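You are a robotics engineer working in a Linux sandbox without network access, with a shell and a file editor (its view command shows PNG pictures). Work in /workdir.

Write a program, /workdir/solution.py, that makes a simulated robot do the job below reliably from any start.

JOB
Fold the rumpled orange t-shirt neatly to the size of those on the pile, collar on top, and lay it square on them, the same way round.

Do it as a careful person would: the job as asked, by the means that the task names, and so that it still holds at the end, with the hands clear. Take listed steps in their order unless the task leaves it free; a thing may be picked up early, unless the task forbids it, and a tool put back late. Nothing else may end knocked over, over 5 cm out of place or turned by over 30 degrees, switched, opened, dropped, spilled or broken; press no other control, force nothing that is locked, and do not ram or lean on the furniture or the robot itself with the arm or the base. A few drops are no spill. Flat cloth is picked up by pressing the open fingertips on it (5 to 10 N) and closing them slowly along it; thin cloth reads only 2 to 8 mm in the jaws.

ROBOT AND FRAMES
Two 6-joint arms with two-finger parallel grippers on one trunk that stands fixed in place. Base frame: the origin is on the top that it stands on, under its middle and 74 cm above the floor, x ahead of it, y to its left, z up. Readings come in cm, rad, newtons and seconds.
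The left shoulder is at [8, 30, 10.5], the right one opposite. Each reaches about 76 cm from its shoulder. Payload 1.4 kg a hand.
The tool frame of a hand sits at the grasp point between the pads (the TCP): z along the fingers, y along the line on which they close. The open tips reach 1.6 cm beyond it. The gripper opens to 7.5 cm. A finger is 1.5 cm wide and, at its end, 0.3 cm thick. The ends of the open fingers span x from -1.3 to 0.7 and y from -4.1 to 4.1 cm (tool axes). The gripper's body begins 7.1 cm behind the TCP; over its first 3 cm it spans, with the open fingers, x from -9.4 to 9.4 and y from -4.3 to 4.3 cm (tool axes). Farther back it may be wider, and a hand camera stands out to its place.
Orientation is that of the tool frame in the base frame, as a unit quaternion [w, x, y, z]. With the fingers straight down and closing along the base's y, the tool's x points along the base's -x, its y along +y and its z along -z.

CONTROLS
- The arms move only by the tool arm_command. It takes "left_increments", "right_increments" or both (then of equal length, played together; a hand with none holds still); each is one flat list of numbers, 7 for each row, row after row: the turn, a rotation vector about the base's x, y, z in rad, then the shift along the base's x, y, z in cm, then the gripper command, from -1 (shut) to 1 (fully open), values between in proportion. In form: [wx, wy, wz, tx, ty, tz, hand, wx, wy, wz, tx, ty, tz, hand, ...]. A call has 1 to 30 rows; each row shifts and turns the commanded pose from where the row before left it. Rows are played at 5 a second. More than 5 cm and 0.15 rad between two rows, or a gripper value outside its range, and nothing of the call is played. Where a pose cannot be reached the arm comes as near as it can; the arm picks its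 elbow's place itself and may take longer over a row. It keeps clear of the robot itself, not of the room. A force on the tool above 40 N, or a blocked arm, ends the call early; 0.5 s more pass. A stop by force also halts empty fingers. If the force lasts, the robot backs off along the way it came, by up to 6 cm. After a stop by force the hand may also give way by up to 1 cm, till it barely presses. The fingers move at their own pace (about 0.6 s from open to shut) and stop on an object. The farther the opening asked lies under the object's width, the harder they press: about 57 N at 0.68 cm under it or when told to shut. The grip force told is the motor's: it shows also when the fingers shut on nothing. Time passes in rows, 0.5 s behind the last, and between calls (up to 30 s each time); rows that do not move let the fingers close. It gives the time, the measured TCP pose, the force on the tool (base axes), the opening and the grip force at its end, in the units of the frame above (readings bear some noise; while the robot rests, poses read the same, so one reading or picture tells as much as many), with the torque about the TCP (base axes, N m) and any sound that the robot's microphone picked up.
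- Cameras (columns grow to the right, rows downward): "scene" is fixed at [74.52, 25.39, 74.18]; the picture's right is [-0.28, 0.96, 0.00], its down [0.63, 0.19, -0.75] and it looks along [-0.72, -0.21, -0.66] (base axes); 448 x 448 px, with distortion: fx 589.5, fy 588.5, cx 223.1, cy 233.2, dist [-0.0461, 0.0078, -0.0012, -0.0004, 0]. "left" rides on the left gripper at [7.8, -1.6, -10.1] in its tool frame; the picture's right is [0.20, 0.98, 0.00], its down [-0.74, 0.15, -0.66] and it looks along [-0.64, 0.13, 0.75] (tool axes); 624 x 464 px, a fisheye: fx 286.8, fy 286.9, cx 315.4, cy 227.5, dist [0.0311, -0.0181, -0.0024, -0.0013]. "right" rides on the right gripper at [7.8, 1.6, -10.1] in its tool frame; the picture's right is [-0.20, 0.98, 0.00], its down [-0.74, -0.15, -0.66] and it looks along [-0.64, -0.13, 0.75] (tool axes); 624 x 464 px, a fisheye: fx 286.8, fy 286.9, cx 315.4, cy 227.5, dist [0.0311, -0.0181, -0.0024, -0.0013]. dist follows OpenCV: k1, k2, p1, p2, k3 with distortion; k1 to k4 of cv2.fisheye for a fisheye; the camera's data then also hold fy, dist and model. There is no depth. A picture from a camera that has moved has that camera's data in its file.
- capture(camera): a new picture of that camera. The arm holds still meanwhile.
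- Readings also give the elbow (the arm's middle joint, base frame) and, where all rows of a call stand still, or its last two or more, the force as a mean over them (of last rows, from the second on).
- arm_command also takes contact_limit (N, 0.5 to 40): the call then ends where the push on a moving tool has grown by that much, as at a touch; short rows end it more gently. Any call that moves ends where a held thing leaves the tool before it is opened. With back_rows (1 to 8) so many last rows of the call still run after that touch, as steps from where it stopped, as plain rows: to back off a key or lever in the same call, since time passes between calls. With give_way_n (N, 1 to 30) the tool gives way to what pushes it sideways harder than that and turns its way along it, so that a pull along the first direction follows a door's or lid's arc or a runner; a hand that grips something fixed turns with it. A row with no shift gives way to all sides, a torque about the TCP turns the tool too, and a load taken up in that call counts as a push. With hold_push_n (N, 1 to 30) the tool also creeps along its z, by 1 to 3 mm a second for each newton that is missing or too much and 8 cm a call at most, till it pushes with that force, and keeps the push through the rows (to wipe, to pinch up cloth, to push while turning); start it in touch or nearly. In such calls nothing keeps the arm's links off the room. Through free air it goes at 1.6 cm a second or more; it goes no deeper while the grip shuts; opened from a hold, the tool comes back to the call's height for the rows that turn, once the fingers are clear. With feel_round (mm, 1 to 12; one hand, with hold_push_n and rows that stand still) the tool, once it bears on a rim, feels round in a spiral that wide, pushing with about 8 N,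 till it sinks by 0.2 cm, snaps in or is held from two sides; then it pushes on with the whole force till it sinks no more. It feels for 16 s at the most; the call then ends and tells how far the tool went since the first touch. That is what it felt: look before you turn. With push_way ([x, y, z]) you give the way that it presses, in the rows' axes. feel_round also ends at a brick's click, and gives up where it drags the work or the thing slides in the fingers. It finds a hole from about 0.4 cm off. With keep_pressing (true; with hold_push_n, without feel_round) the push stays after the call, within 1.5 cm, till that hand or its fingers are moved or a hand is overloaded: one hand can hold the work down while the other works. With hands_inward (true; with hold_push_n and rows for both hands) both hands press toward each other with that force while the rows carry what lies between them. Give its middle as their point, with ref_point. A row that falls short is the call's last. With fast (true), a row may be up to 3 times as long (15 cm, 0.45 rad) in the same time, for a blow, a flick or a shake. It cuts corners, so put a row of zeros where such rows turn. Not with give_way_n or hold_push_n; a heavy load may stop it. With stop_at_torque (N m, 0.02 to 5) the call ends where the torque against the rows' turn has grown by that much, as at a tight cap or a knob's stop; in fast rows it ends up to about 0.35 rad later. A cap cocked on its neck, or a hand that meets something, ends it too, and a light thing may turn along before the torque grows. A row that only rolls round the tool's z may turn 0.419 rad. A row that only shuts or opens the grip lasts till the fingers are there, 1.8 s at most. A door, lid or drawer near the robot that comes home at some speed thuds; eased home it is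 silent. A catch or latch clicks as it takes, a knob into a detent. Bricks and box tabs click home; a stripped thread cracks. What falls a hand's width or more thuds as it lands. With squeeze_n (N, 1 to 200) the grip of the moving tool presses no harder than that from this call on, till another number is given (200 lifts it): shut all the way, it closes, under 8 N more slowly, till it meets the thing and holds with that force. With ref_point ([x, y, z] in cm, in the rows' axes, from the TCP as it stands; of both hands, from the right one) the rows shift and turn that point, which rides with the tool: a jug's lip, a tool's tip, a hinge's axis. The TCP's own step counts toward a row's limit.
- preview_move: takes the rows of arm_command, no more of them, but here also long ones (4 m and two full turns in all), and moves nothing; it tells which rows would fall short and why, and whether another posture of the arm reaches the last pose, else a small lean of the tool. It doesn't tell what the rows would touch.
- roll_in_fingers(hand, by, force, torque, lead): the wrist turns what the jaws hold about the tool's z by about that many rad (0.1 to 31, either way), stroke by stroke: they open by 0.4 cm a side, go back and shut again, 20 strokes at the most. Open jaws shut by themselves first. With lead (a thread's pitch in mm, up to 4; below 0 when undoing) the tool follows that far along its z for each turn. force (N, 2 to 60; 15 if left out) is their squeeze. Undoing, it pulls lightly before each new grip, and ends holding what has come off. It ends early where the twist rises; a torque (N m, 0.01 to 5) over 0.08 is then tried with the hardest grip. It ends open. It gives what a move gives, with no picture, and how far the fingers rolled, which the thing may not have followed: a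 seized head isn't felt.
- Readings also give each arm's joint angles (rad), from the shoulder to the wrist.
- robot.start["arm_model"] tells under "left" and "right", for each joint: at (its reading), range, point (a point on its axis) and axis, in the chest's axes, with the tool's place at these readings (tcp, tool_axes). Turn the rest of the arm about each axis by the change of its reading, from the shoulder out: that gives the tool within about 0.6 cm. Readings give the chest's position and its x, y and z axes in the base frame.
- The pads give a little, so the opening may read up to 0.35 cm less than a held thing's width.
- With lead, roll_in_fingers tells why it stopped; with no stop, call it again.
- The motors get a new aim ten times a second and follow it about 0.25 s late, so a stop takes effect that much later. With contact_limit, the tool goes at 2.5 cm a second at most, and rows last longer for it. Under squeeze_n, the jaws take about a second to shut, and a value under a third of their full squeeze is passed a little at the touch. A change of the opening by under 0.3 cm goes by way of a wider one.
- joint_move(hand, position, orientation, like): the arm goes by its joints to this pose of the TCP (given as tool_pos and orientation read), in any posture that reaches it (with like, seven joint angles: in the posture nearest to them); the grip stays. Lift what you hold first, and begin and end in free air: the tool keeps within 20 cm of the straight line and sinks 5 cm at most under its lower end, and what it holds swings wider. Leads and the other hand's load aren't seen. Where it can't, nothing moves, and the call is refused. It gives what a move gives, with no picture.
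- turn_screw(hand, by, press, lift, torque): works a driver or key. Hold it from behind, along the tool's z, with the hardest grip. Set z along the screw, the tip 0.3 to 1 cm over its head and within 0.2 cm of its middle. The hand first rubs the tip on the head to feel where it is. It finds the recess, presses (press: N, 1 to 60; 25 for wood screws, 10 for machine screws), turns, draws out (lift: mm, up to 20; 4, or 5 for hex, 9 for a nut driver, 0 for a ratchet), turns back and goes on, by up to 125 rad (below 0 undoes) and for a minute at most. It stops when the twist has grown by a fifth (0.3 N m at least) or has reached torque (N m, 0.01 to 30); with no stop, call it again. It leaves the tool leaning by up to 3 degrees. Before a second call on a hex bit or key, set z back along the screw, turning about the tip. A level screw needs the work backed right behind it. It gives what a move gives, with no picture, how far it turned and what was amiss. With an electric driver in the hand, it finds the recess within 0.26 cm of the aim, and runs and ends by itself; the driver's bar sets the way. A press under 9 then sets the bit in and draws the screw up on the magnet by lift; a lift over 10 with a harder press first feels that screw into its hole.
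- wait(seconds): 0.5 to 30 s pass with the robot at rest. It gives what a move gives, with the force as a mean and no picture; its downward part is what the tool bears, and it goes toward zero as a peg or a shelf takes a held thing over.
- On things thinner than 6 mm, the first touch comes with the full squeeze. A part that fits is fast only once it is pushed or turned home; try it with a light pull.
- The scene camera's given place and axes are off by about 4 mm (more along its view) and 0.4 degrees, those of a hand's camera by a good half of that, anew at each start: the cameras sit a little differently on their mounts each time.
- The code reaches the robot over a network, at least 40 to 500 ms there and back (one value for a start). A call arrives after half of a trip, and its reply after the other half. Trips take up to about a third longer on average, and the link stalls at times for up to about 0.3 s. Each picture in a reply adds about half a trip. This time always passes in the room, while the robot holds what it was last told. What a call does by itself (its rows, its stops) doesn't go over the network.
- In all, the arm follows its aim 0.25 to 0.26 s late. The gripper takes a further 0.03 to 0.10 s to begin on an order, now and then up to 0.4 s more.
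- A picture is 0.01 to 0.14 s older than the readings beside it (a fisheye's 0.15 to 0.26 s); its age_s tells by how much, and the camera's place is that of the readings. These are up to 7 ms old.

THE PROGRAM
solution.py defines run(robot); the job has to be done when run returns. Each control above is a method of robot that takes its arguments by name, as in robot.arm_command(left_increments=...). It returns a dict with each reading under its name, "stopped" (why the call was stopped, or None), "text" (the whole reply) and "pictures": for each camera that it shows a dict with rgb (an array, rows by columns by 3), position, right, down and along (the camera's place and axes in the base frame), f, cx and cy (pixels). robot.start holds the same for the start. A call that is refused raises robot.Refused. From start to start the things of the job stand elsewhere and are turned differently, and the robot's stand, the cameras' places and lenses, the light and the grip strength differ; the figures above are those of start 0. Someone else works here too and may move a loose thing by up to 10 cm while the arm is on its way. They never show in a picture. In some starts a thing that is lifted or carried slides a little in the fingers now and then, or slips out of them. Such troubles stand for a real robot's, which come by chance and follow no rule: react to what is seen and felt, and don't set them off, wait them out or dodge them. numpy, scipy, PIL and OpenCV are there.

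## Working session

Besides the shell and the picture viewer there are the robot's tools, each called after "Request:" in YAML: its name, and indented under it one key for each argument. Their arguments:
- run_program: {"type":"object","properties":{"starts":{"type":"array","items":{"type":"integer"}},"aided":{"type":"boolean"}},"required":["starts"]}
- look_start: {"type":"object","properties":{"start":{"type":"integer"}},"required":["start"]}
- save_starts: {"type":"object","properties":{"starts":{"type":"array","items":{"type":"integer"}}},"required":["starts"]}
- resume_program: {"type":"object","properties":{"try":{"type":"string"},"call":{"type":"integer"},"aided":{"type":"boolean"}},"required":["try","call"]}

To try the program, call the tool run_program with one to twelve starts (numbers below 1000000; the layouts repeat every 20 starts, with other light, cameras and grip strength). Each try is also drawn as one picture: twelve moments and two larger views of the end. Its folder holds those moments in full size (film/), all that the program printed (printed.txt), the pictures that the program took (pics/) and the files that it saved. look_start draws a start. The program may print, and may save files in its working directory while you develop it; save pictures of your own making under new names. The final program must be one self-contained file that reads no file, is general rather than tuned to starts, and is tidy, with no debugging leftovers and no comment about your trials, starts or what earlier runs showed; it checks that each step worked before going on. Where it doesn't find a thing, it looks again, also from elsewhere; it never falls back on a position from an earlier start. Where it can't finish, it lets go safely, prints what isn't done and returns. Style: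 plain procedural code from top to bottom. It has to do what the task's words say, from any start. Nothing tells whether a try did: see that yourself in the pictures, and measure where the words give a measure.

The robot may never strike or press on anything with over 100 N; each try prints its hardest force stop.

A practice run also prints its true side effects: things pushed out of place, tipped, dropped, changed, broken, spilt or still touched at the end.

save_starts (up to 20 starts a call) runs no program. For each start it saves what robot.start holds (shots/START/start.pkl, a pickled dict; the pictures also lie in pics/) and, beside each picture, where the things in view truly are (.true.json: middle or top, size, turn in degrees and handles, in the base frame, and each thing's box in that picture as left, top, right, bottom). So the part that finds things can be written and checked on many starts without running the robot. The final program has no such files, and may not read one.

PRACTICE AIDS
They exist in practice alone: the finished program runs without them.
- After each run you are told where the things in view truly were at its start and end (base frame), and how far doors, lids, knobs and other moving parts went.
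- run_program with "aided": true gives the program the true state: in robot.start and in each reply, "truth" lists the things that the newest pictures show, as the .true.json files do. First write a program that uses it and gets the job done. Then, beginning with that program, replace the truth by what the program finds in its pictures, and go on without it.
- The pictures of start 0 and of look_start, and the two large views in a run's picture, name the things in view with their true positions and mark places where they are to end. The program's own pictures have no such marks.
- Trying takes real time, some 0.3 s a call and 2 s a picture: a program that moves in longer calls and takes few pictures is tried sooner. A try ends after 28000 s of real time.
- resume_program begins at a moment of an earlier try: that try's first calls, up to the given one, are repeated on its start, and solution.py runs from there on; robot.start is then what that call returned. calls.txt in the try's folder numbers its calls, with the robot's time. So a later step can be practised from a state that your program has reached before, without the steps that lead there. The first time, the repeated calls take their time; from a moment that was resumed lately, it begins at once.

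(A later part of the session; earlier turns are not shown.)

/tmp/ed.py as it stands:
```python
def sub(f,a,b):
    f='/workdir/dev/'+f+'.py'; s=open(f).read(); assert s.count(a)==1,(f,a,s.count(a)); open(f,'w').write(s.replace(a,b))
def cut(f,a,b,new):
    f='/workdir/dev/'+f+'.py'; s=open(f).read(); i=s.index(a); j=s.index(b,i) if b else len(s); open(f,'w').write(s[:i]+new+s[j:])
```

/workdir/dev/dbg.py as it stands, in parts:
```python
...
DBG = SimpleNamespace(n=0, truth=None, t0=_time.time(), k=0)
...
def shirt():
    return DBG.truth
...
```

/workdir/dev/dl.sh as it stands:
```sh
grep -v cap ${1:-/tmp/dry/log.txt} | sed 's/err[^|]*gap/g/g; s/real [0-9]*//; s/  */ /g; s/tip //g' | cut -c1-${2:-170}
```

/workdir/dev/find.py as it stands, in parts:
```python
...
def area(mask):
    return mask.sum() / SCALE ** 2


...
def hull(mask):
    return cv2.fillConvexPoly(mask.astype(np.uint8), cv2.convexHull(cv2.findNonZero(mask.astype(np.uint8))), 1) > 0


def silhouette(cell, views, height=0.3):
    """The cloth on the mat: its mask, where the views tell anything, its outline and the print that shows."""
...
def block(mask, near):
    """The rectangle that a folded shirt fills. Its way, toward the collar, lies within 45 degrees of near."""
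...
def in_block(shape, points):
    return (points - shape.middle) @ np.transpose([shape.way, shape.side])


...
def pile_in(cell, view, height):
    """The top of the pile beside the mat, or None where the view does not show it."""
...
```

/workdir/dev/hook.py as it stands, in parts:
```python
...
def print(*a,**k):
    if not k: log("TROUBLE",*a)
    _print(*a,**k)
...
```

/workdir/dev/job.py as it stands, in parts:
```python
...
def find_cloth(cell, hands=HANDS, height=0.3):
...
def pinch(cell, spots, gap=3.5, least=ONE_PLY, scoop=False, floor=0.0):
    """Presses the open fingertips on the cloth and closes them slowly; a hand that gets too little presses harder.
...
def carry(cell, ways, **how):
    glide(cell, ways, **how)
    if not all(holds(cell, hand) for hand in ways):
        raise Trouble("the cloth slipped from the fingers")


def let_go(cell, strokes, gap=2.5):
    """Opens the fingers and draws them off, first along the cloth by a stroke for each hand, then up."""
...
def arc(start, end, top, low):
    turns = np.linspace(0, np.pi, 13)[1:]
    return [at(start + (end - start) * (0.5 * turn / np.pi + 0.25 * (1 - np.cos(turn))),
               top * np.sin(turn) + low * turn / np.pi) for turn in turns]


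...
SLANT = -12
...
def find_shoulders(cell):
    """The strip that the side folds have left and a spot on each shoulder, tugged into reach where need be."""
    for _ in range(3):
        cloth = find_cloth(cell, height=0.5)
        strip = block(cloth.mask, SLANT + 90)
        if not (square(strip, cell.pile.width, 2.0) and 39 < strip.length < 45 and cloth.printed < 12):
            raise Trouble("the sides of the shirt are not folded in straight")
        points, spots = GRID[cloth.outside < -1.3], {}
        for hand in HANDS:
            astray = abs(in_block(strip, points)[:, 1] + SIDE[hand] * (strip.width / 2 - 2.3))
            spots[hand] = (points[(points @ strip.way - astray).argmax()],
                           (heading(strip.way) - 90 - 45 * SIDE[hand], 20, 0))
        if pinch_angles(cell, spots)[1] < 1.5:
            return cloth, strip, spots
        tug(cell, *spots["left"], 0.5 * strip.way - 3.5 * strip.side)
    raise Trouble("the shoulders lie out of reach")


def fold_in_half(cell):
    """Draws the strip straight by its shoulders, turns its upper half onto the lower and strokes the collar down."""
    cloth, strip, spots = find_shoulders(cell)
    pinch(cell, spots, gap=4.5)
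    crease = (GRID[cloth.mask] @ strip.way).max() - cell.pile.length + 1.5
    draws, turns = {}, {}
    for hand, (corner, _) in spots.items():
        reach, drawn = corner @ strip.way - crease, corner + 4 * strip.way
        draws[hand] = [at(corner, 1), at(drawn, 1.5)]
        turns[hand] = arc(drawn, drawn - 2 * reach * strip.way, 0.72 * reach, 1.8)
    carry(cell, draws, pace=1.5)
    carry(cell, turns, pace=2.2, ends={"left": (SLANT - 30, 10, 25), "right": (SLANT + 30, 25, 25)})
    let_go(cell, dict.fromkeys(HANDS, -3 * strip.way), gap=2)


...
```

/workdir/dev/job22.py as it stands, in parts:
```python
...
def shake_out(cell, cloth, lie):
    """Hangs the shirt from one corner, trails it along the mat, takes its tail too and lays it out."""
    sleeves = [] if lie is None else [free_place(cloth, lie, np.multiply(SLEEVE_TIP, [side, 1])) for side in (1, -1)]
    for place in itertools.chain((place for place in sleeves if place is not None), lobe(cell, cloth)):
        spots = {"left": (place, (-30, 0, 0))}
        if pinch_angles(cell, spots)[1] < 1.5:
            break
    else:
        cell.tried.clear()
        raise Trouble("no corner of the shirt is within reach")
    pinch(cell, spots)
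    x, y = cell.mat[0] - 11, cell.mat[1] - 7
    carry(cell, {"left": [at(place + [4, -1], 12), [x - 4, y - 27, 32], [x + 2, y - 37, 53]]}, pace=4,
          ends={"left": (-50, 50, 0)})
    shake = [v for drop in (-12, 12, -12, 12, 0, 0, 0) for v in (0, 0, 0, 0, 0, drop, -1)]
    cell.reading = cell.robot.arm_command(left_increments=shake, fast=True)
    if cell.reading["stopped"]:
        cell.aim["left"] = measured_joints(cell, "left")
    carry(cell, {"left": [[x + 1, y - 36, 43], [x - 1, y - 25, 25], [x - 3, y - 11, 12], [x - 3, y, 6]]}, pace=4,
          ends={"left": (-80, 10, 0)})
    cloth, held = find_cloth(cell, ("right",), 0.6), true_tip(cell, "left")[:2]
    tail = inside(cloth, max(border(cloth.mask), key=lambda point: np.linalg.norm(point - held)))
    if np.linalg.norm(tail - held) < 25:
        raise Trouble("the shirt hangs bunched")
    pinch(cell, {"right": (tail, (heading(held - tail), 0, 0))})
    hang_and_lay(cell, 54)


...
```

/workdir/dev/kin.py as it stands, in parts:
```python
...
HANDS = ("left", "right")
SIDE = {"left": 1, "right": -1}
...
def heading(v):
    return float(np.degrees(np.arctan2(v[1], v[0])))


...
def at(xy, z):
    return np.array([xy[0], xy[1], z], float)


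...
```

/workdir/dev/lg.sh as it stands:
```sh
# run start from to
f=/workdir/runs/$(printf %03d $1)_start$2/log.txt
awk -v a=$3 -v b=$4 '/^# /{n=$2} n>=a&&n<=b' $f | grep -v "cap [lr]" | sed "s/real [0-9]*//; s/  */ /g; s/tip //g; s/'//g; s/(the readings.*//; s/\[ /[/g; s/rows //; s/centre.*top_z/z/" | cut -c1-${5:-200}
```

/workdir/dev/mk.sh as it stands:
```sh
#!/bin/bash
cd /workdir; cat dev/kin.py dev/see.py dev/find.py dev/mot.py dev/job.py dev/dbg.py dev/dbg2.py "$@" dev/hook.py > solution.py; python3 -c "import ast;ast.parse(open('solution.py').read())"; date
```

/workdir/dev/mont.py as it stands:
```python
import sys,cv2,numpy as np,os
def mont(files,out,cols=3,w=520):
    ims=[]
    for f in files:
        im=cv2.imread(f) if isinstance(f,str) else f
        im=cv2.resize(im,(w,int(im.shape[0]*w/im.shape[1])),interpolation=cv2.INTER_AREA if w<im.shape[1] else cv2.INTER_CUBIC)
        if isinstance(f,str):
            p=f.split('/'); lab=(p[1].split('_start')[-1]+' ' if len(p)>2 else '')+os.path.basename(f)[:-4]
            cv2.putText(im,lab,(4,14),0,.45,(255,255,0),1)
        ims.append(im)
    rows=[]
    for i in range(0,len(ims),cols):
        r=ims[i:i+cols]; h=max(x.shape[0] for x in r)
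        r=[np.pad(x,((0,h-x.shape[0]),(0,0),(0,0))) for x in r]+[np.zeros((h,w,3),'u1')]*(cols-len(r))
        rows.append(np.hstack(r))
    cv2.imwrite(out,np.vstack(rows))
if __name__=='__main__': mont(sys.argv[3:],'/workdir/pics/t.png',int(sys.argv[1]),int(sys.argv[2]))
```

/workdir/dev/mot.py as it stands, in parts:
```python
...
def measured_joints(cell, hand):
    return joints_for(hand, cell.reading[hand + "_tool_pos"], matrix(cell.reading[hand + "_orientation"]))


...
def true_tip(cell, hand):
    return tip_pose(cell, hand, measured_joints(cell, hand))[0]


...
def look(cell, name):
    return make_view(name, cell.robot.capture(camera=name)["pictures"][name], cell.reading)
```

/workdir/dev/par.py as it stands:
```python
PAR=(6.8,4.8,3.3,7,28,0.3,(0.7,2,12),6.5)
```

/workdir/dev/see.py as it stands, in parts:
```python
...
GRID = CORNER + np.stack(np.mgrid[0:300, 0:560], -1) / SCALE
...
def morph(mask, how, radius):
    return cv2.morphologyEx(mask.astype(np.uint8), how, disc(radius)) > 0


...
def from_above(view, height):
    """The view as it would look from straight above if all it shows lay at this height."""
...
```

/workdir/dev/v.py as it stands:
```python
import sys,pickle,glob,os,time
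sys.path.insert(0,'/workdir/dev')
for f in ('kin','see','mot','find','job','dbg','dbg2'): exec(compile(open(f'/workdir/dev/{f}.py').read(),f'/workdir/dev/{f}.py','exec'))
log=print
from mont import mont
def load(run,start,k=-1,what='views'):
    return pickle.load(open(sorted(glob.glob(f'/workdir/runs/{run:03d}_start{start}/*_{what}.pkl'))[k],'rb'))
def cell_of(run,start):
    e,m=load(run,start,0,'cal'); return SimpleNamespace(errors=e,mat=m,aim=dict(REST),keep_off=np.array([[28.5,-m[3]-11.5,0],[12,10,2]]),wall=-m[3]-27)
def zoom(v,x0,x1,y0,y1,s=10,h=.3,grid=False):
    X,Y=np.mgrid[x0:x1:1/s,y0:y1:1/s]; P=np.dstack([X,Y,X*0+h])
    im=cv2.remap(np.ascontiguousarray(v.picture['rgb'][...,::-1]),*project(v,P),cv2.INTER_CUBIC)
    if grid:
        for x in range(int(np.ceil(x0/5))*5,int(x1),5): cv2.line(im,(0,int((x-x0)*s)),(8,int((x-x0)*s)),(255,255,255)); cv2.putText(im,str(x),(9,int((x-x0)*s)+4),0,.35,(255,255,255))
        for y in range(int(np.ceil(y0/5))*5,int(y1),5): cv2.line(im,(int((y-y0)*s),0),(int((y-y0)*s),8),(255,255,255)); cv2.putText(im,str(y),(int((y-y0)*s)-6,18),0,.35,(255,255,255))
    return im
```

```bash
cd /workdir; cat > dev/emb.py <<'E'
exec(open('/workdir/dev/v.py').read())
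r,s=int(sys.argv[1]),int(sys.argv[2]); cell=cell_of(r,s); p=pile_in(cell,load(r,s,0,'pile'),3.3)
open('/workdir/dev/par.py','w').write(f'''
def resumed(robot):
    A=np.array
    pile=SimpleNamespace(middle=A({p.middle.tolist()}),way=A({p.way.tolist()}),side=A({p.side.tolist()}),length={p.length},width={p.width},top=3.3)
    cell=SimpleNamespace(robot=robot,reading=robot.start,errors={{k:A(v) for k,v in { {k:v.round(5).tolist() for k,v in cell.errors.items()} }.items()}},mat=A({cell.mat.tolist()}),missed=[],pile=pile,
        keep_off=A([at(pile.middle,0),[pile.length/2+1,pile.width/2+.5,1.8]]),wall=min(-43,pile.middle[1]-pile.width/2-6))
    robot.cell=cell; cell.reading=robot.wait(seconds=0.5); DBG.limit=cell.reading['clock']+400
    cell.gap={{h:cell.reading[h+'_finger_gap'] for h in HANDS}}; cell.aim={{h:measured_joints(cell,h) for h in HANDS}}
    return cell
V={sys.argv[3] if len(sys.argv)>3 else None}
''')
E
cat > dev/e14.py <<'E'

def run(robot):
    cell=resumed(robot)
    cloth, strip, spots = find_shoulders(cell)
    if V.get('old'):
        points=GRID[cloth.outside<-1.3]; spots={h:(points[(points @ (0.8 * strip.way - SIDE[h] * strip.side)).argmax()],spots[h][1]) for h in HANDS}
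    pinch(cell, spots, gap=V.get('gap',4.5))
    crease = (GRID[cloth.mask] @ strip.way).max() - cell.pile.length + 1.5
    draws, turns = {}, {}; z=V['z']
    for hand, (corner, _) in spots.items():
        reach, drawn = corner @ strip.way - crease, corner + 4 * strip.way
        draws[hand] = [at(corner, 1), at(drawn, 1.5)]
        turns[hand] = arc(drawn, drawn - (2 * reach-V.get('less',0)) * strip.way, 0.72 * reach-(z-1.8)/2, z)
    carry(cell, draws, pace=1.5)
    carry(cell, turns, pace=2.2, ends={"left": (SLANT - 30, 10, 25), "right": (SLANT + 30, 25, 25)})
    for n in HANDS+('scene',): look(cell,n)
    let_go(cell, dict.fromkeys(HANDS, -V.get('stroke',3) * strip.way), gap=V.get('open',2))
    c=find_cloth(cell,height=1.5); b=block(hull(c.mask),SLANT-90); print(round(b.length,1),round(b.width,1))
E
python3 dev/emb.py 24 20 "dict(old=1,gap=5,z=1.8)"; dev/mk.sh dev/par.py dev/e14.py
```

```text
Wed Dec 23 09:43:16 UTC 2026
```

Request:
resume_program:
  try: "024_start20"
  call: 105
  aided: true

```text
start 20: the program ran to its end; ended at 318 s after 18 calls; force stops 0; side effects: none; picture: runs/027_start20/film.png
truly, at the start (base frame, cm): orange t-shirt middle [25.4, 13.1, 2.4], its own corners (two of the hem, then the upper outer ends) [[24.1, 15.8, 0.1], [23.4, 13.4, 0.1], [28.8, 8.8, 0.1], [17.2, 12.9, 0.7]], the middle of its top edge [31.3, 14.5, 1.0], 23% lying open; folded orange t-shirt middle [28.5, -27.5, 3.1], turned 91.0 degrees; cool pack middle [36.2, 50.5, 0.8], turned -179.0 degrees; test strip box middle [24.2, 50.7, 0.9], turned 178.0 degrees; blue mailer left inner wall middle [27.6, 61.5, 0.2], turned to 0.0 degrees (shut 90.0, open 0.0); blue mailer left wall top middle [27.6, 65.1, 0.2], turned to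 0.0 degrees (shut 90.0, open 0.0); blue mailer left front ear middle [37.0, 69.8, 0.2], turned to -0.0 degrees (shut 90.0, open 0.0); blue mailer left outer wall middle [27.6, 68.8, 0.2], turned to 0.0 degrees (shut 90.0, open 0.0)
truly, at the end (base frame, cm): orange t-shirt middle [23.6, -0.7, 1.3], its own corners (two of the hem, then the upper outer ends) [[26.0, -8.1, 1.9], [18.9, -8.1, 0.8], [28.0, -4.3, 1.4], [20.1, -2.6, 1.5]], the middle of its top edge [21.7, -10.6, 0.9], 26% lying open; folded orange t-shirt middle [28.5, -27.5, 3.1], turned 91.0 degrees; folded orange t-shirt middle [27.5, -27.9, 1.0], turned 89.0 degrees
truly, parts that move: blue mailer left inner wall turns from 90 (shut) to 0 (open) degrees: 0 at the start, 0 to 0 on the way, 0 at the end; blue mailer left wall top turns from 90 (shut) to 0 (open) degrees: 0 at the start, 0 to 0 on the way, 0 at the end; blue mailer left front ear turns from 90 (shut) to 0 (open) degrees: -0 at the start, -0 to -0 on the way, -0 at the end; blue mailer left outer wall turns from 90 (shut) to 0 (open) degrees: 0 at the start, 0 to 0 on the way, 0 at the end; blue mailer left back ear turns from 90 (shut) to 0 (open) degrees: 0 at the start, 0 to 0 on the way, 0 at the end; blue mailer left lid wing turns from 90 (shut) to 0 (open) degrees: 0 at the start, 0 to 0 on the way, 0 at the end
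21.5 19.3
```

```bash
cd /workdir; dev/lg.sh 27 20 7 18 200; cat > /tmp/t23.py <<'E'
exec(open('/workdir/dev/v.py').read())
ims=[]
for d in sys.argv[1:]:
    F=sorted(glob.glob(f'/workdir/runs/{d}/pics/*.png')); F=[f for f in F][-6:]
    ims+=[cv2.imread(f) for f in F[:3]]
mont(ims,'/workdir/pics/t.png',3,520)
E
python3 /tmp/t23.py 027_start20
```

```text
# 7 t 297.4 14 | l [36.9 23.1 0.8] [-52 27 -1] err [0.3 -1. 2.1] F [-2 1 13] gap 0.28 | r [22.1 27.4 0.9] [50 34 1] err [0.9 0.9 3.2] F [0 -1 3] gap 0.33
# 8 t 299.6 5 | l [36.6 28. 1.4] [-51 23 -1] err [-0.6 -0.2 -0. ] F [-1 -1 -1] gap 0.26 | r [21.9 29.9 2.2] [56 37 6] err [-0. -0.5 0.8] F [-2 -10 -1] gap 0.32
# 9 t 305.9 21 | l [30.6 -6.8 2.6] [-53 17 20] err [-0.6 0.1 0.8] F [0 0 2] gap 0.26 | r [16.3 -3.4 2.7] [10 31 19] err [0.3 0.4 0.9] F [4 2 3] gap 0.32
# 12 cap scene {z: 4.4, own_corners: [[25.9, -7.4, 1.7], [18.7, -7.6, 1.0], [27.8, -3.9, 1.3], [20.0, -2.4, 1.2]], lies_open: 0.25, neck: [23.3, -2.9, 2.9]}
# 13 t 308.8 3 | l [30.9 -7.6 2.4] [-53 18 20] err [-0.2 0.3 0.4] F [-2 6 0] gap 2.01 | r [15.5 -5. 2. ] [10 29 16] err [-0.3 -0.2 -0. ] F [1 -2 -2] gap 2.0
# 14 t 311.8 8 | l [30.4 -10.8 9.9] [-55 20 19] err [-0.1 0.1 0.4] F [-1 3 -2] gap 3.98 | r [14.9 -8. 9.4] [2 31 5] err [-0.4 -0.2 -0.1] F [0 -3 -2] gap 4.0
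# 15 t 316.7 20 | l [29.6 17.9 40.7] [67 -17 -53] err [0.2 -0. 0.1] F [2 -1 3] gap 0.36 | r [22.3 -8.7 40.2] [-39 -15 53] err [-0.2 0. 0. ] F [0 0 -4] gap 0.4
# 18 cap scene {z: 4.2, own_corners: [[26.0, -8.1, 1.9], [18.9, -8.1, 0.8], [28.0, -4.3, 1.4], [20.1, -2.6, 1.5]], lies_open: 0.26, neck: [21.7, -10.6, 0.9]}
cloth 398 printed 64.52
block [24.14 -1.13] -99.25 [21.46 19.31 1. 0.36]
TROUBLE 21.5 19.3
```

View /workdir/pics/t.png

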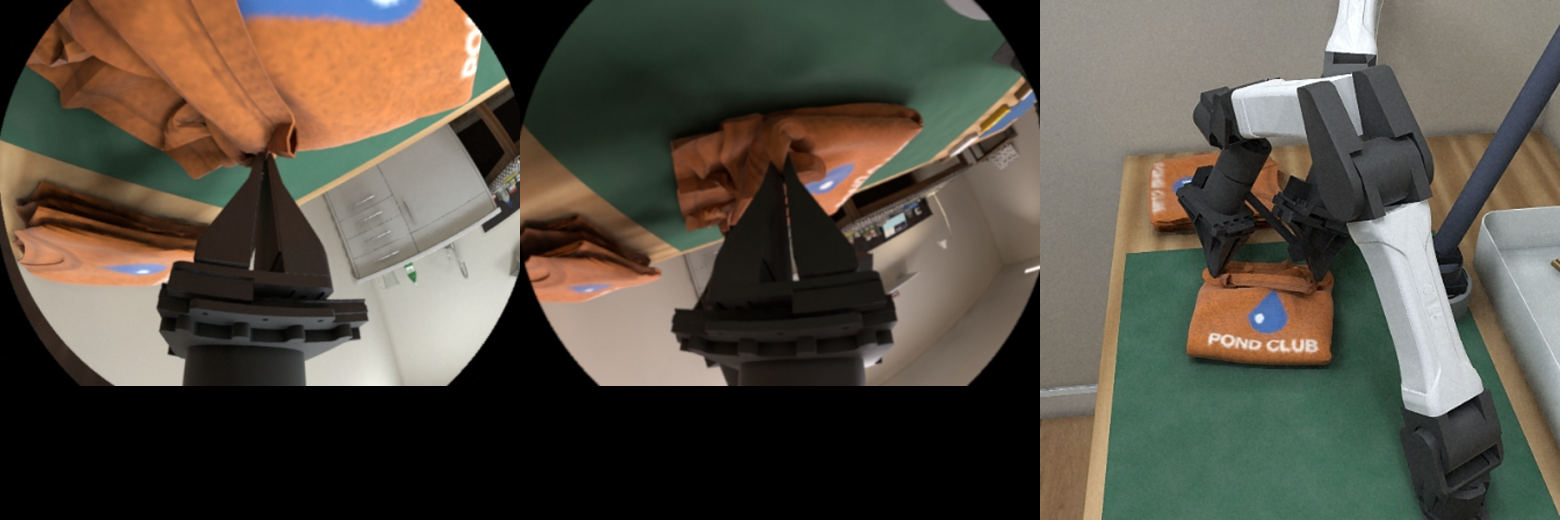

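```bash
cd /workdir; python3 - <<'E'
exec(open('/tmp/ed.py').read())
sub('e14',"    pinch(cell, spots, gap","    spots={h:(p-V.get('inn',0)*strip.way,a) for h,(p,a) in spots.items()}\n    pinch(cell, spots, gap")
sub('e14',"print(round(b.length,1),round(b.width,1))","print(round(b.length,1),round(b.width,1),b.middle,heading(b.way),shirt()['top_z'])")
E
python3 dev/emb.py 24 20 "dict(old=1,gap=5,z=6.5,inn=1.2,less=.5,open=3,stroke=2)"; dev/mk.sh dev/par.py dev/e14.py
```

```text
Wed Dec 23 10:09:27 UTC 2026
```

Request:
resume_program:
  try: "024_start20"
  call: 105
  aided: true

```text
start 20: the program ran to its end; ended at 322 s after 18 calls; force stops 0; side effects: none; picture: runs/028_start20/film.png
truly, at the start (base frame, cm): orange t-shirt middle [25.4, 13.1, 2.4], its own corners (two of the hem, then the upper outer ends) [[24.1, 15.8, 0.1], [23.4, 13.4, 0.1], [28.8, 8.8, 0.1], [17.2, 12.9, 0.7]], the middle of its top edge [31.3, 14.5, 1.0], 23% lying open; folded orange t-shirt middle [28.5, -27.5, 3.1], turned 91.0 degrees; cool pack middle [36.2, 50.5, 0.8], turned -179.0 degrees; test strip box middle [24.2, 50.7, 0.9], turned 178.0 degrees; blue mailer left inner wall middle [27.6, 61.5, 0.2], turned to 0.0 degrees (shut 90.0, open 0.0); blue mailer left wall top middle [27.6, 65.1, 0.2], turned to 0.0 degrees (shut 90.0, open 0.0); blue mailer left front ear middle [37.0, 69.8, 0.2], turned to -0.0 degrees (shut 90.0, open 0.0); blue mailer left outer wall middle [27.6, 68.8, 0.2], turned to 0.0 degrees (shut 90.0, open 0.0)
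truly, at the end (base frame, cm): orange t-shirt middle [23.5, -0.7, 1.7], its own corners (two of the hem, then the upper outer ends) [[26.2, -7.4, 2.5], [18.8, -7.6, 1.2], [27.7, -5.6, 1.8], [19.1, -5.2, 1.8]], the middle of its top edge [23.6, 0.0, 2.1], 24% lying open; folded orange t-shirt middle [28.5, -27.5, 3.1], turned 91.0 degrees; folded orange t-shirt middle [27.5, -27.9, 1.0], turned 89.0 degrees
truly, parts that move: blue mailer left inner wall turns from 90 (shut) to 0 (open) degrees: 0 at the start, 0 to 0 on the way, 0 at the end; blue mailer left wall top turns from 90 (shut) to 0 (open) degrees: 0 at the start, 0 to 0 on the way, 0 at the end; blue mailer left front ear turns from 90 (shut) to 0 (open) degrees: -0 at the start, -0 to -0 on the way, -0 at the end; blue mailer left outer wall turns from 90 (shut) to 0 (open) degrees: 0 at the start, 0 to 0 on the way, 0 at the end; blue mailer left back ear turns from 90 (shut) to 0 (open) degrees: 0 at the start, 0 to 0 on the way, 0 at the end; blue mailer left lid wing turns from 90 (shut) to 0 (open) degrees: 0 at the start, 0 to 0 on the way, 0 at the end
20.3 18.9 [24.08 -0.84] -99.25 7.4
```

```bash
cd /workdir; dev/lg.sh 28 20 9 12 200; python3 - <<'E'
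exec(open('/tmp/ed.py').read())
sub('e14',"p-V.get('inn',0)*strip.way","p-V['inn'][h=='right']*strip.way")
sub('e14',"    for n in HANDS+('scene',): look(cell,n)\n","    for n in HANDS+('scene',): look(cell,n)\n    print('flap',round((shirt()['neck']-(true_tip(cell,'left')+true_tip(cell,'right'))/2)[:2]@strip.way,1),[cell.reading[h+'_finger_gap'] for h in HANDS])\n")
E
python3 dev/emb.py 24 20 "dict(gap=3.5,z=1.8,inn=(-.9,0))"; dev/mk.sh dev/par.py dev/e14.py
```

```text
# 9 t 309.6 18 | l [30.8 -5. 6.7] [-53 15 19] err [-0.6 0.2 0.2] F [-2 6 -2] gap 0.39 | r [16.4 -1.9 7. ] [10 31 19] err [0.1 0.3 0.5] F [3 3 2] gap 0.33
# 12 cap scene {z: 8.7, own_corners: [[26.2, -7.2, 2.7], [18.8, -7.6, 1.3], [27.6, -5.6, 2.5], [19.0, -4.9, 2.5]], lies_open: 0.25, neck: [23.6, 0.0, 5.7]}
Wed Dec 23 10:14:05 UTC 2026
```

Request:
resume_program:
  try: "024_start20"
  call: 105
  aided: true

```text
start 20: the program ran to its end; ended at 322 s after 18 calls; force stops 0; side effects: none; picture: runs/029_start20/film.png
truly, at the start (base frame, cm): orange t-shirt middle [25.4, 13.1, 2.4], its own corners (two of the hem, then the upper outer ends) [[24.1, 15.8, 0.1], [23.4, 13.4, 0.1], [28.8, 8.8, 0.1], [17.2, 12.9, 0.7]], the middle of its top edge [31.3, 14.5, 1.0], 23% lying open; folded orange t-shirt middle [28.5, -27.5, 3.1], turned 91.0 degrees; cool pack middle [36.2, 50.5, 0.8], turned -179.0 degrees; test strip box middle [24.2, 50.7, 0.9], turned 178.0 degrees; blue mailer left inner wall middle [27.6, 61.5, 0.2], turned to 0.0 degrees (shut 90.0, open 0.0); blue mailer left wall top middle [27.6, 65.1, 0.2], turned to 0.0 degrees (shut 90.0, open 0.0); blue mailer left front ear middle [37.0, 69.8, 0.2], turned to -0.0 degrees (shut 90.0, open 0.0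); blue mailer left outer wall middle [27.6, 68.8, 0.2], turned to 0.0 degrees (shut 90.0, open 0.0)
truly, at the end (base frame, cm): orange t-shirt middle [24.5, -0.1, 1.4], its own corners (two of the hem, then the upper outer ends) [[27.0, -7.4, 1.8], [20.1, -8.5, 0.8], [28.3, -3.5, 2.3], [28.7, 3.6, 0.9]], the middle of its top edge [21.5, -10.2, 2.0], 27% lying open; folded orange t-shirt middle [28.5, -27.5, 3.1], turned 91.0 degrees; folded orange t-shirt middle [27.5, -27.9, 1.0], turned 89.0 degrees
truly, parts that move: blue mailer left inner wall turns from 90 (shut) to 0 (open) degrees: 0 at the start, 0 to 0 on the way, 0 at the end; blue mailer left wall top turns from 90 (shut) to 0 (open) degrees: 0 at the start, 0 to 0 on the way, 0 at the end; blue mailer left front ear turns from 90 (shut) to 0 (open) degrees: -0 at the start, -0 to -0 on the way, -0 at the end; blue mailer left outer wall turns from 90 (shut) to 0 (open) degrees: 0 at the start, 0 to 0 on the way, 0 at the end; blue mailer left back ear turns from 90 (shut) to 0 (open) degrees: 0 at the start, 0 to 0 on the way, 0 at the end; blue mailer left lid wing turns from 90 (shut) to 0 (open) degrees: 0 at the start, 0 to 0 on the way, 0 at the end
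flap 0.6 [0.16, 0.26]
21.9 19.0 [24.61 -0.79] -100.25 4.6
```

```bash
cd /workdir; cat > /tmp/t23.py <<'E'
exec(open('/workdir/dev/v.py').read())
ims=[]
for d in sys.argv[1:]:
    F=sorted(glob.glob(f'/workdir/runs/{d}/pics/*.png')); F=[f for f in F][-6:]
    ims+=[cv2.imread(f)[:300,162:462] for f in F[:2]]+[cv2.imread(F[2])[180:340,100:280]]
    v=pickle.load(open(sorted(glob.glob(f'/workdir/runs/{d}/*views.pkl'))[-1],'rb')); ims.append(zoom(v[1],8,44,-22,14,9,1.5,True))
mont(ims,'/workdir/pics/t.png',4,330)
E
python3 /tmp/t23.py 028_start20 029_start20
```

```text
(no output)
```

View /workdir/pics/t.png

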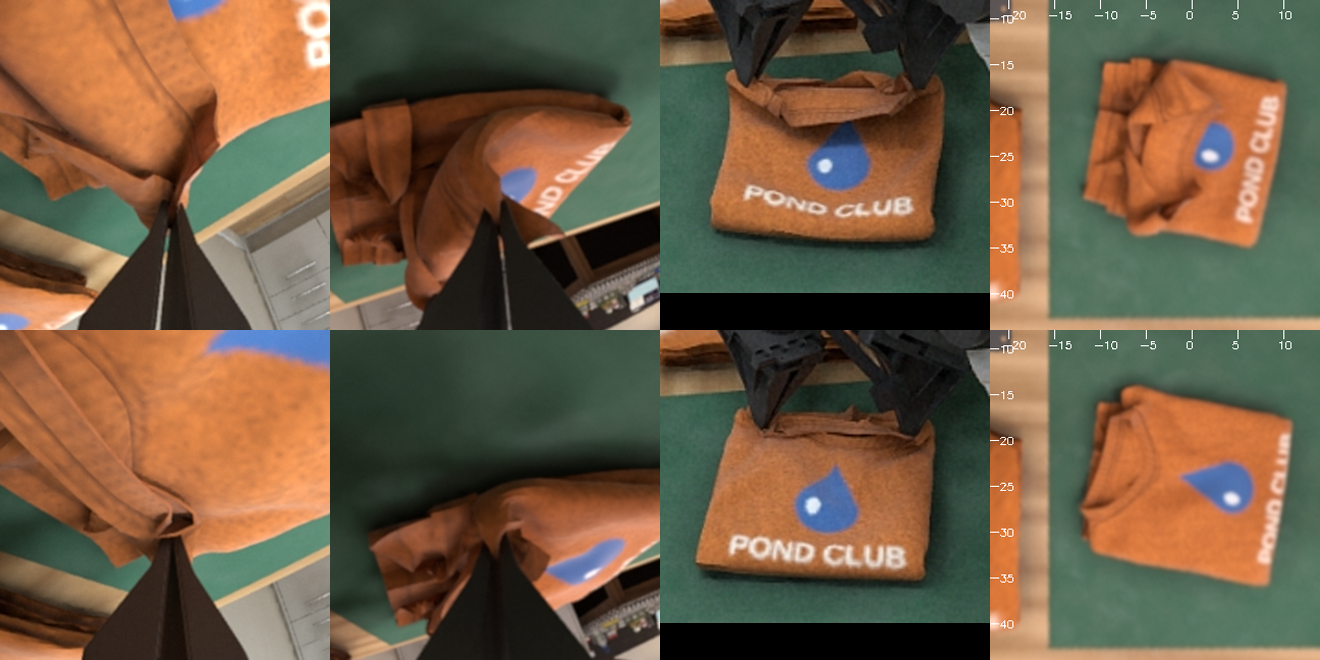

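```bash
cd /workdir; python3 - <<'E'
exec(open('/tmp/ed.py').read())
cut('job','''        points, spots = GRID[cloth.outside < -1.3], {}''','''            spots[hand] = (points[(points @ strip.way''','''        spots = {}
        for hand, depth in zip(HANDS, (0.9, 1.7)):
            points = GRID[cloth.outside < -depth]
            astray = abs(in_block(strip, points)[:, 1] + SIDE[hand] * (strip.width / 2 - 0.6 - depth))
''')
sub('job','pinch(cell, spots, gap=4.5)','pinch(cell, spots)')
sub('job','cell.pile.length + 1.5','cell.pile.length + 1.1')
sub('e14','cell.pile.length + 1.5','cell.pile.length + 1.1')
E
python3 dev/emb.py 24 20 "dict(gap=3.5,z=1.8,inn=(0,0))"; dev/mk.sh dev/par.py dev/e14.py
```

```text
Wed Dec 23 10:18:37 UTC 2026
```

Request:
resume_program:
  try: "024_start20"
  call: 105
  aided: true

```text
start 20: the program ran to its end; ended at 317 s after 18 calls; force stops 0; side effects: none; picture: runs/030_start20/film.png
truly, at the start (base frame, cm): orange t-shirt middle [25.4, 13.1, 2.4], its own corners (two of the hem, then the upper outer ends) [[24.1, 15.8, 0.1], [23.4, 13.4, 0.1], [28.8, 8.8, 0.1], [17.2, 12.9, 0.7]], the middle of its top edge [31.3, 14.5, 1.0], 23% lying open; folded orange t-shirt middle [28.5, -27.5, 3.1], turned 91.0 degrees; cool pack middle [36.2, 50.5, 0.8], turned -179.0 degrees; test strip box middle [24.2, 50.7, 0.9], turned 178.0 degrees; blue mailer left inner wall middle [27.6, 61.5, 0.2], turned to 0.0 degrees (shut 90.0, open 0.0); blue mailer left wall top middle [27.6, 65.1, 0.2], turned to 0.0 degrees (shut 90.0, open 0.0); blue mailer left front ear middle [37.0, 69.8, 0.2], turned to -0.0 degrees (shut 90.0, open 0.0); blue mailer left outer wall middle [27.6, 68.8, 0.2], turned to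 0.0 degrees (shut 90.0, open 0.0)
truly, at the end (base frame, cm): orange t-shirt middle [23.9, -2.1, 1.3], its own corners (two of the hem, then the upper outer ends) [[26.8, -8.6, 1.5], [20.1, -8.7, 0.6], [28.1, -5.8, 1.6], [20.6, -4.4, 1.7]], the middle of its top edge [21.2, -12.8, 0.2], 27% lying open; folded orange t-shirt middle [28.5, -27.5, 3.1], turned 91.0 degrees; folded orange t-shirt middle [27.5, -27.9, 1.0], turned 89.0 degrees
truly, parts that move: blue mailer left inner wall turns from 90 (shut) to 0 (open) degrees: 0 at the start, 0 to 0 on the way, 0 at the end; blue mailer left wall top turns from 90 (shut) to 0 (open) degrees: 0 at the start, 0 to 0 on the way, 0 at the end; blue mailer left front ear turns from 90 (shut) to 0 (open) degrees: -0 at the start, -0 to -0 on the way, -0 at the end; blue mailer left outer wall turns from 90 (shut) to 0 (open) degrees: 0 at the start, 0 to 0 on the way, 0 at the end; blue mailer left back ear turns from 90 (shut) to 0 (open) degrees: 0 at the start, 0 to 0 on the way, 0 at the end; blue mailer left lid wing turns from 90 (shut) to 0 (open) degrees: 0 at the start, 0 to 0 on the way, 0 at the end
flap 1.9 [0.28, 0.31]
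22.6 19.0 [24.27 -2.99] -100.25 3.8
```

```bash
cd /workdir; python3 /tmp/t23.py 030_start20; dev/lg.sh 30 20 5 14 200
```

```text
# 5 cap scene {z: 3.5, own_corners: [[25.0, -11.1, 2.6], [18.1, -11.3, 1.3], [32.8, 17.0, 1.4], [23.7, 19.3, 0.9]], lies_open: 0.5, neck: [28.6, 26.8, 0.2]}
cloth 775 printed 0.0
block [25.71 6.58] 80.25 [42.61 18.34 0.99 1.11]
pinch [array([36.6, 24.6]), array([22.2, 26.4])] [[-55.0, 20.0, 0.0], [49.0, 30.0, 0.0]] 0.11
# 6 t 292.4 17 | l [38.5 28.2 9.7] [-54 22 0] err [-0.1 -0.2 0.7] F [0 0 1] gap 3.52 | r [19.9 21.9 9.2] [49 33 4] err [-0.3 -0.6 0.3] F [0 -4 0] gap 3.5
ROOM -1.2 [((31, 6), -1.2), ((31, 6), 0.1)]
# 7 t 296.1 12 | l [36.6 24. 0.6] [-54 21 -1] err [0. -0.5 2. ] F [-3 1 13] gap 0.28 | r [22.7 27.7 0.9] [48 35 2] err [0.5 1.1 3.2] F [-1 -4 3] gap 0.32
# 8 t 298.0 5 | l [36.7 28.4 1.6] [-54 19 0] err [-0.6 -0.2 0.1] F [-4 -2 -2] gap 0.28 | r [22.8 30.1 2.5] [52 40 4] err [-0. -0.2 1. ] F [-1 -6 1] gap 0.32
# 9 t 304.6 22 | l [30.7 -7.9 2.9] [-55 19 16] err [-0.3 0.2 1.1] F [0 -1 3] gap 0.28 | r [16.9 -4.5 2.6] [7 30 17] err [0.1 0.4 0.8] F [3 3 2] gap 0.31
# 12 cap scene {z: 4.1, own_corners: [[26.7, -8.5, 0.9], [19.6, -8.3, 0.5], [28.0, -5.5, 1.2], [20.5, -4.2, 1.3]], lies_open: 0.24, neck: [23.3, -4.2, 2.6]}
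TROUBLE flap 1.9 [0.28, 0.31]
# 13 t 307.7 3 | l [30.7 -8.9 2.6] [-55 19 16] err [-0.1 0.2 0.6] F [-2 6 0] gap 1.95 | r [16.4 -5.7 2.2] [6 29 15] err [-0.2 0.2 0.2] F [2 -2 -1] gap 2.02
# 14 t 310.4 8 | l [30.1 -12. 9.9] [-57 22 14] err [-0.2 -0. 0.4] F [-4 9 -4] gap 3.96 | r [15.9 -9.1 9.4] [-1 30 4] err [-0.2 -0.2 -0. ] F [2 -3 -2] gap 3.98
```

View /workdir/pics/t.png

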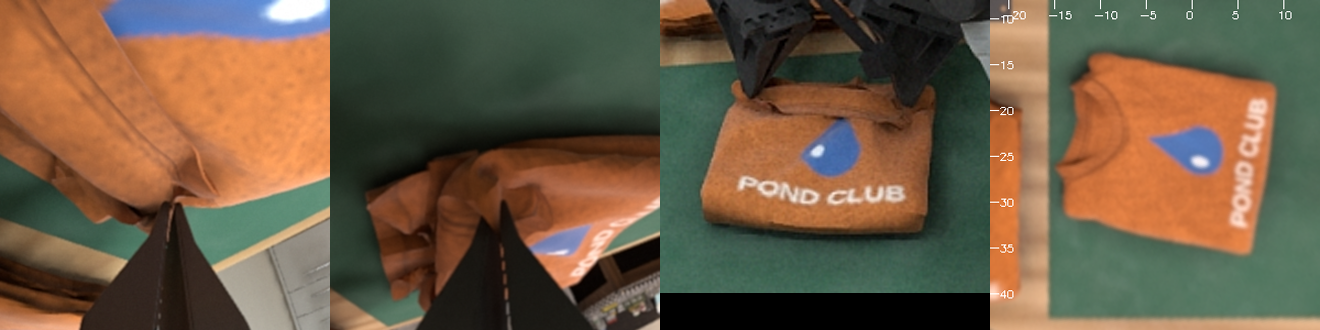

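```bash
cd /workdir; python3 - <<'E'
exec(open('/tmp/ed.py').read())
sub('job','(0.9, 1.7)','(0.7, 1.3)')
sub('job','strip.width / 2 - 0.6 - depth','strip.width / 2 - 1 - depth')
sub('job','cell.pile.length + 1.1','cell.pile.length + 1.3')
E
cat > /tmp/t24.py <<'E'
exec(open('/workdir/dev/v.py').read())
BAD={(23,9,117),(24,20,123),(24,30,121),(24,36,119),(26,30,121),(26,36,232),(28,20,18)}
C=[(26,36,232),(27,20,18),(28,20,18),(29,20,18),(30,20,18)]
for r in (23,24,26)+tuple(map(int,sys.argv[1:])):
  for d in sorted(glob.glob('/workdir/runs/%03d_start*'%r)):
    s=int(d.split('start')[1]); L=open(d+'/log.txt').read().split('\n')
    for i,l in enumerate(L):
        if l.startswith('== take_packet'):
            c=[x for x in L[i:] if ' cap scene' in x]
            if c: C.append((r,s,int(c[0].split()[1])))
O=[]
for r,s,n in C:
    cell=cell_of(24 if 26<r<31 else r,s); views=pickle.load(open(f'/workdir/runs/{r:03d}_start{s}/{n:03d}_views.pkl','rb')); cloth=silhouette(cell,views,1.5); p=block(hull(cloth.mask),SLANT-90); B=in_block(p,GRID); o=[p.length,p.length/2-in_block(p,cloth.badge.mean(0))[0],p.length/2-np.percentile(in_block(p,cloth.badge)[:,0],3),len(cloth.badge)/25]
    for v in views[:2]:
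        top=from_above(v,1.5); zone=(cloth.outside<-1.3)&(B[...,0]>0)&morph(top.warm,cv2.MORPH_ERODE,.4)
        light=np.log(top.rgb[...,0]+5.)*zone
        near,around=(ndi.gaussian_filter(light,b)/(ndi.gaussian_filter(1.*zone,b)+1e-9) for b in (1.5,6))
        neck=np.hypot(B[...,0]-p.length/2,B[...,1]-in_block(p,cloth.badge.mean(0))[1])<6
        o+=[area(zone&(around-near>.09)),area(zone&~neck&(around-near>.09))]
    O.append(((r,s,n) in BAD,r,s,n,np.array(o)))
for o in sorted(O,key=lambda o:o[:4]):
    if o[0]: print(*o[1:])
G=np.array([o[-1] for o in O if not o[0]]); print(np.sort(G,0)[[0,1,2,len(G)//2,-3,-2,-1]],len(G))
E
python3 /tmp/t24.py
```

```text
Traceback (most recent call last):
  File "/tmp/t24.py", line 13, in <module>
    cell=cell_of(24 if 26<r<31 else r,s); views=pickle.load(open(f'/workdir/runs/{r:03d}_start{s}/{n:03d}_views.pkl','rb')); cloth=silhouette(cell,views,1.5); p=block(hull(cloth.mask),SLANT-90); B=in_block(p,GRID); o=[p.length,p.length/2-in_block(p,cloth.badge.mean(0))[0],p.length/2-np.percentile(in_block(p,cloth.badge)[:,0],3),len(cloth.badge)/25]
                                                            ~~~~^^^^^^^^^^^^^^^^^^^^^^^^^^^^^^^^^^^^^^^^^^^^^^^^^^^^^^^^^^
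FileNotFoundError: [Errno 2] No such file or directory: '/workdir/runs/026_start36/232_views.pkl'
```

```bash
cd /workdir; sed -i 's/(26,36,232)/(26,36,236)/g' /tmp/t24.py; python3 /tmp/t24.py
```

```text
23 9 117 [19.23  9.81 12.74 25.32 12.92  7.   13.68  6.28]
24 20 123 [19.96 11.28 14.27 25.04 13.24  9.68 20.56  9.08]
24 30 121 [19.61 10.81 13.58 21.24 11.2   9.72 14.88 10.96]
24 36 119 [19.71 11.2  14.37 22.84 10.88  3.48 17.16  8.88]
26 30 121 [19.87 10.72 13.55 25.16  0.56  0.56 11.8   6.4 ]
26 36 236 [18.94 10.55 13.5  26.04  1.08  1.08  4.76  0.72]
28 20 18 [20.26 12.83 14.9  17.96 18.92 12.8  24.72 13.16]
[[21.29 12.58 15.78 21.28  0.    0.    0.4   0.  ]
 [21.39 13.21 16.28 21.96  0.    0.    0.4   0.  ]
 [21.46 13.25 16.29 22.2   0.04  0.    0.64  0.  ]
 [22.01 13.73 16.83 26.68  0.64  0.    1.8   0.24]
 [22.64 14.3  17.27 29.48  2.16  0.92  5.4   3.28]
 [22.73 14.74 17.66 31.52  2.28  0.92  6.04  4.08]
 [23.05 14.79 17.83 42.52  2.32  1.68  8.56  6.72]] 27
```

```bash
cd /workdir; cat dev/seq.py; cat > /tmp/t25.py <<'E'
exec(open('/workdir/dev/v.py').read())
ims=[]
for d,a,b in (('026_start18',60,137),('026_start31',225,285),('026_start27',215,240)):
    for f in sorted(glob.glob(f'/workdir/runs/{d}/*_top.jpg')):
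        n=int(os.path.basename(f)[:3])
        if a<=n<=b and len(pickle.load(open(f.replace('top.jpg','views.pkl'),'rb')))==3: im=np.ascontiguousarray(cv2.imread(f)[:,130:470]); cv2.putText(im,f'{d[9:]} #{n}',(4,14),0,.45,(255,255,0)); ims.append(im)
mont(ims,'/workdir/pics/t.png',4,340)
E
python3 /tmp/t25.py; dev/lg.sh 26 18 60 137 | grep -A3 "^pinch" | grep -E "^pinch|gap 0" | sed 's/err[^|]*gap/g/g' | cut -c1-130
```

```text
import sys,glob,cv2,numpy as np
r=int(sys.argv[1]); W=int(sys.argv[2]); C=int(sys.argv[3]); rows=[]
for s in sys.argv[4:]:
    fs=sorted(glob.glob(f'/workdir/runs/{r:03d}_start{s}/*_top.jpg'))[1:]; ims=[]
    for f in fs:
        im=cv2.imread(f)[10:225]; im=im[:,:360] if glob.glob(f[:-7]+'pile.pkl') else im[:,125:485]; im=cv2.resize(im,(W,W*215//360),interpolation=cv2.INTER_AREA); cv2.putText(im,s+':'+f[-11:-8],(2,11),0,.4,(255,255,0)); ims.append(im)
    ims+=[ims[0]*0]*(-len(ims)%C); rows+=[np.hstack(ims[i:i+C]) for i in range(0,len(ims),C)]
cv2.imwrite('/workdir/pics/t.png',np.vstack(rows))
pinch [array([40.2, 9.4]), array([12.4, -13.8])] [[-140.0, 0.0, 0.0], [40.0, 0.0, 0.0]] 0.0
# 66 t 141.8 11 | l [40.5 9.4 0.4] [-140 -1 1] g 0.24 | r [12. -13.1 0.1] [40 0 2] g 0.32
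pinch [array([37.2, 21.6]), array([28.6, -14. ])] [[-104.0, 0.0, 0.0], [76.0, 0.0, 0.0]] 0.0
# 79 t 181.3 11 | l [37.3 21.6 0.3] [-103 -1 1] g 0.28 | r [29. -14. 0.3] [76 1 -1] g 0.24
pinch [array([31.2, 25.2]), array([31.8, -12.2])] [[-89.0, 0.0, 0.0], [91.0, 0.0, 0.0]] 0.0
# 91 t 214.4 11 | l [31.4 25.2 0.3] [-89 0 1] g 0.28 | r [31.8 -12.3 0.2] [91 0 -1] g 0.24
pinch [array([31.4, 22.4]), array([29.8, -15.8])] [[-92.0, 0.0, 0.0], [88.0, 0.0, 0.0]] 0.0
# 103 t 247.7 11 | l [31.5 22.4 0.2] [-92 0 1] g 0.32 | r [29.8 -16. 0.2] [88 0 -1] g 0.24
pinch [array([32.4, 25.4]), array([35.8, -11.2])] [[-85.0, 0.0, 0.0], [95.0, 0.0, 0.0]] 0.0
# 115 t 280.9 11 | l [32.6 25.4 0.2] [-84 0 1] g 0.32 | r [36.3 -11.2 0.3] [96 1 -2] g 0.28
pinch [array([29.4, 25.8]), array([31., -12.])] [[-88.0, 0.0, 0.0], [92.0, 0.0, 0.0]] 0.0
# 127 t 318.1 11 | l [29.6 26. 0.3] [-87 0 1] g 0.32 | r [31.2 -12.1 0.3] [92 0 -1] g 0.24
```

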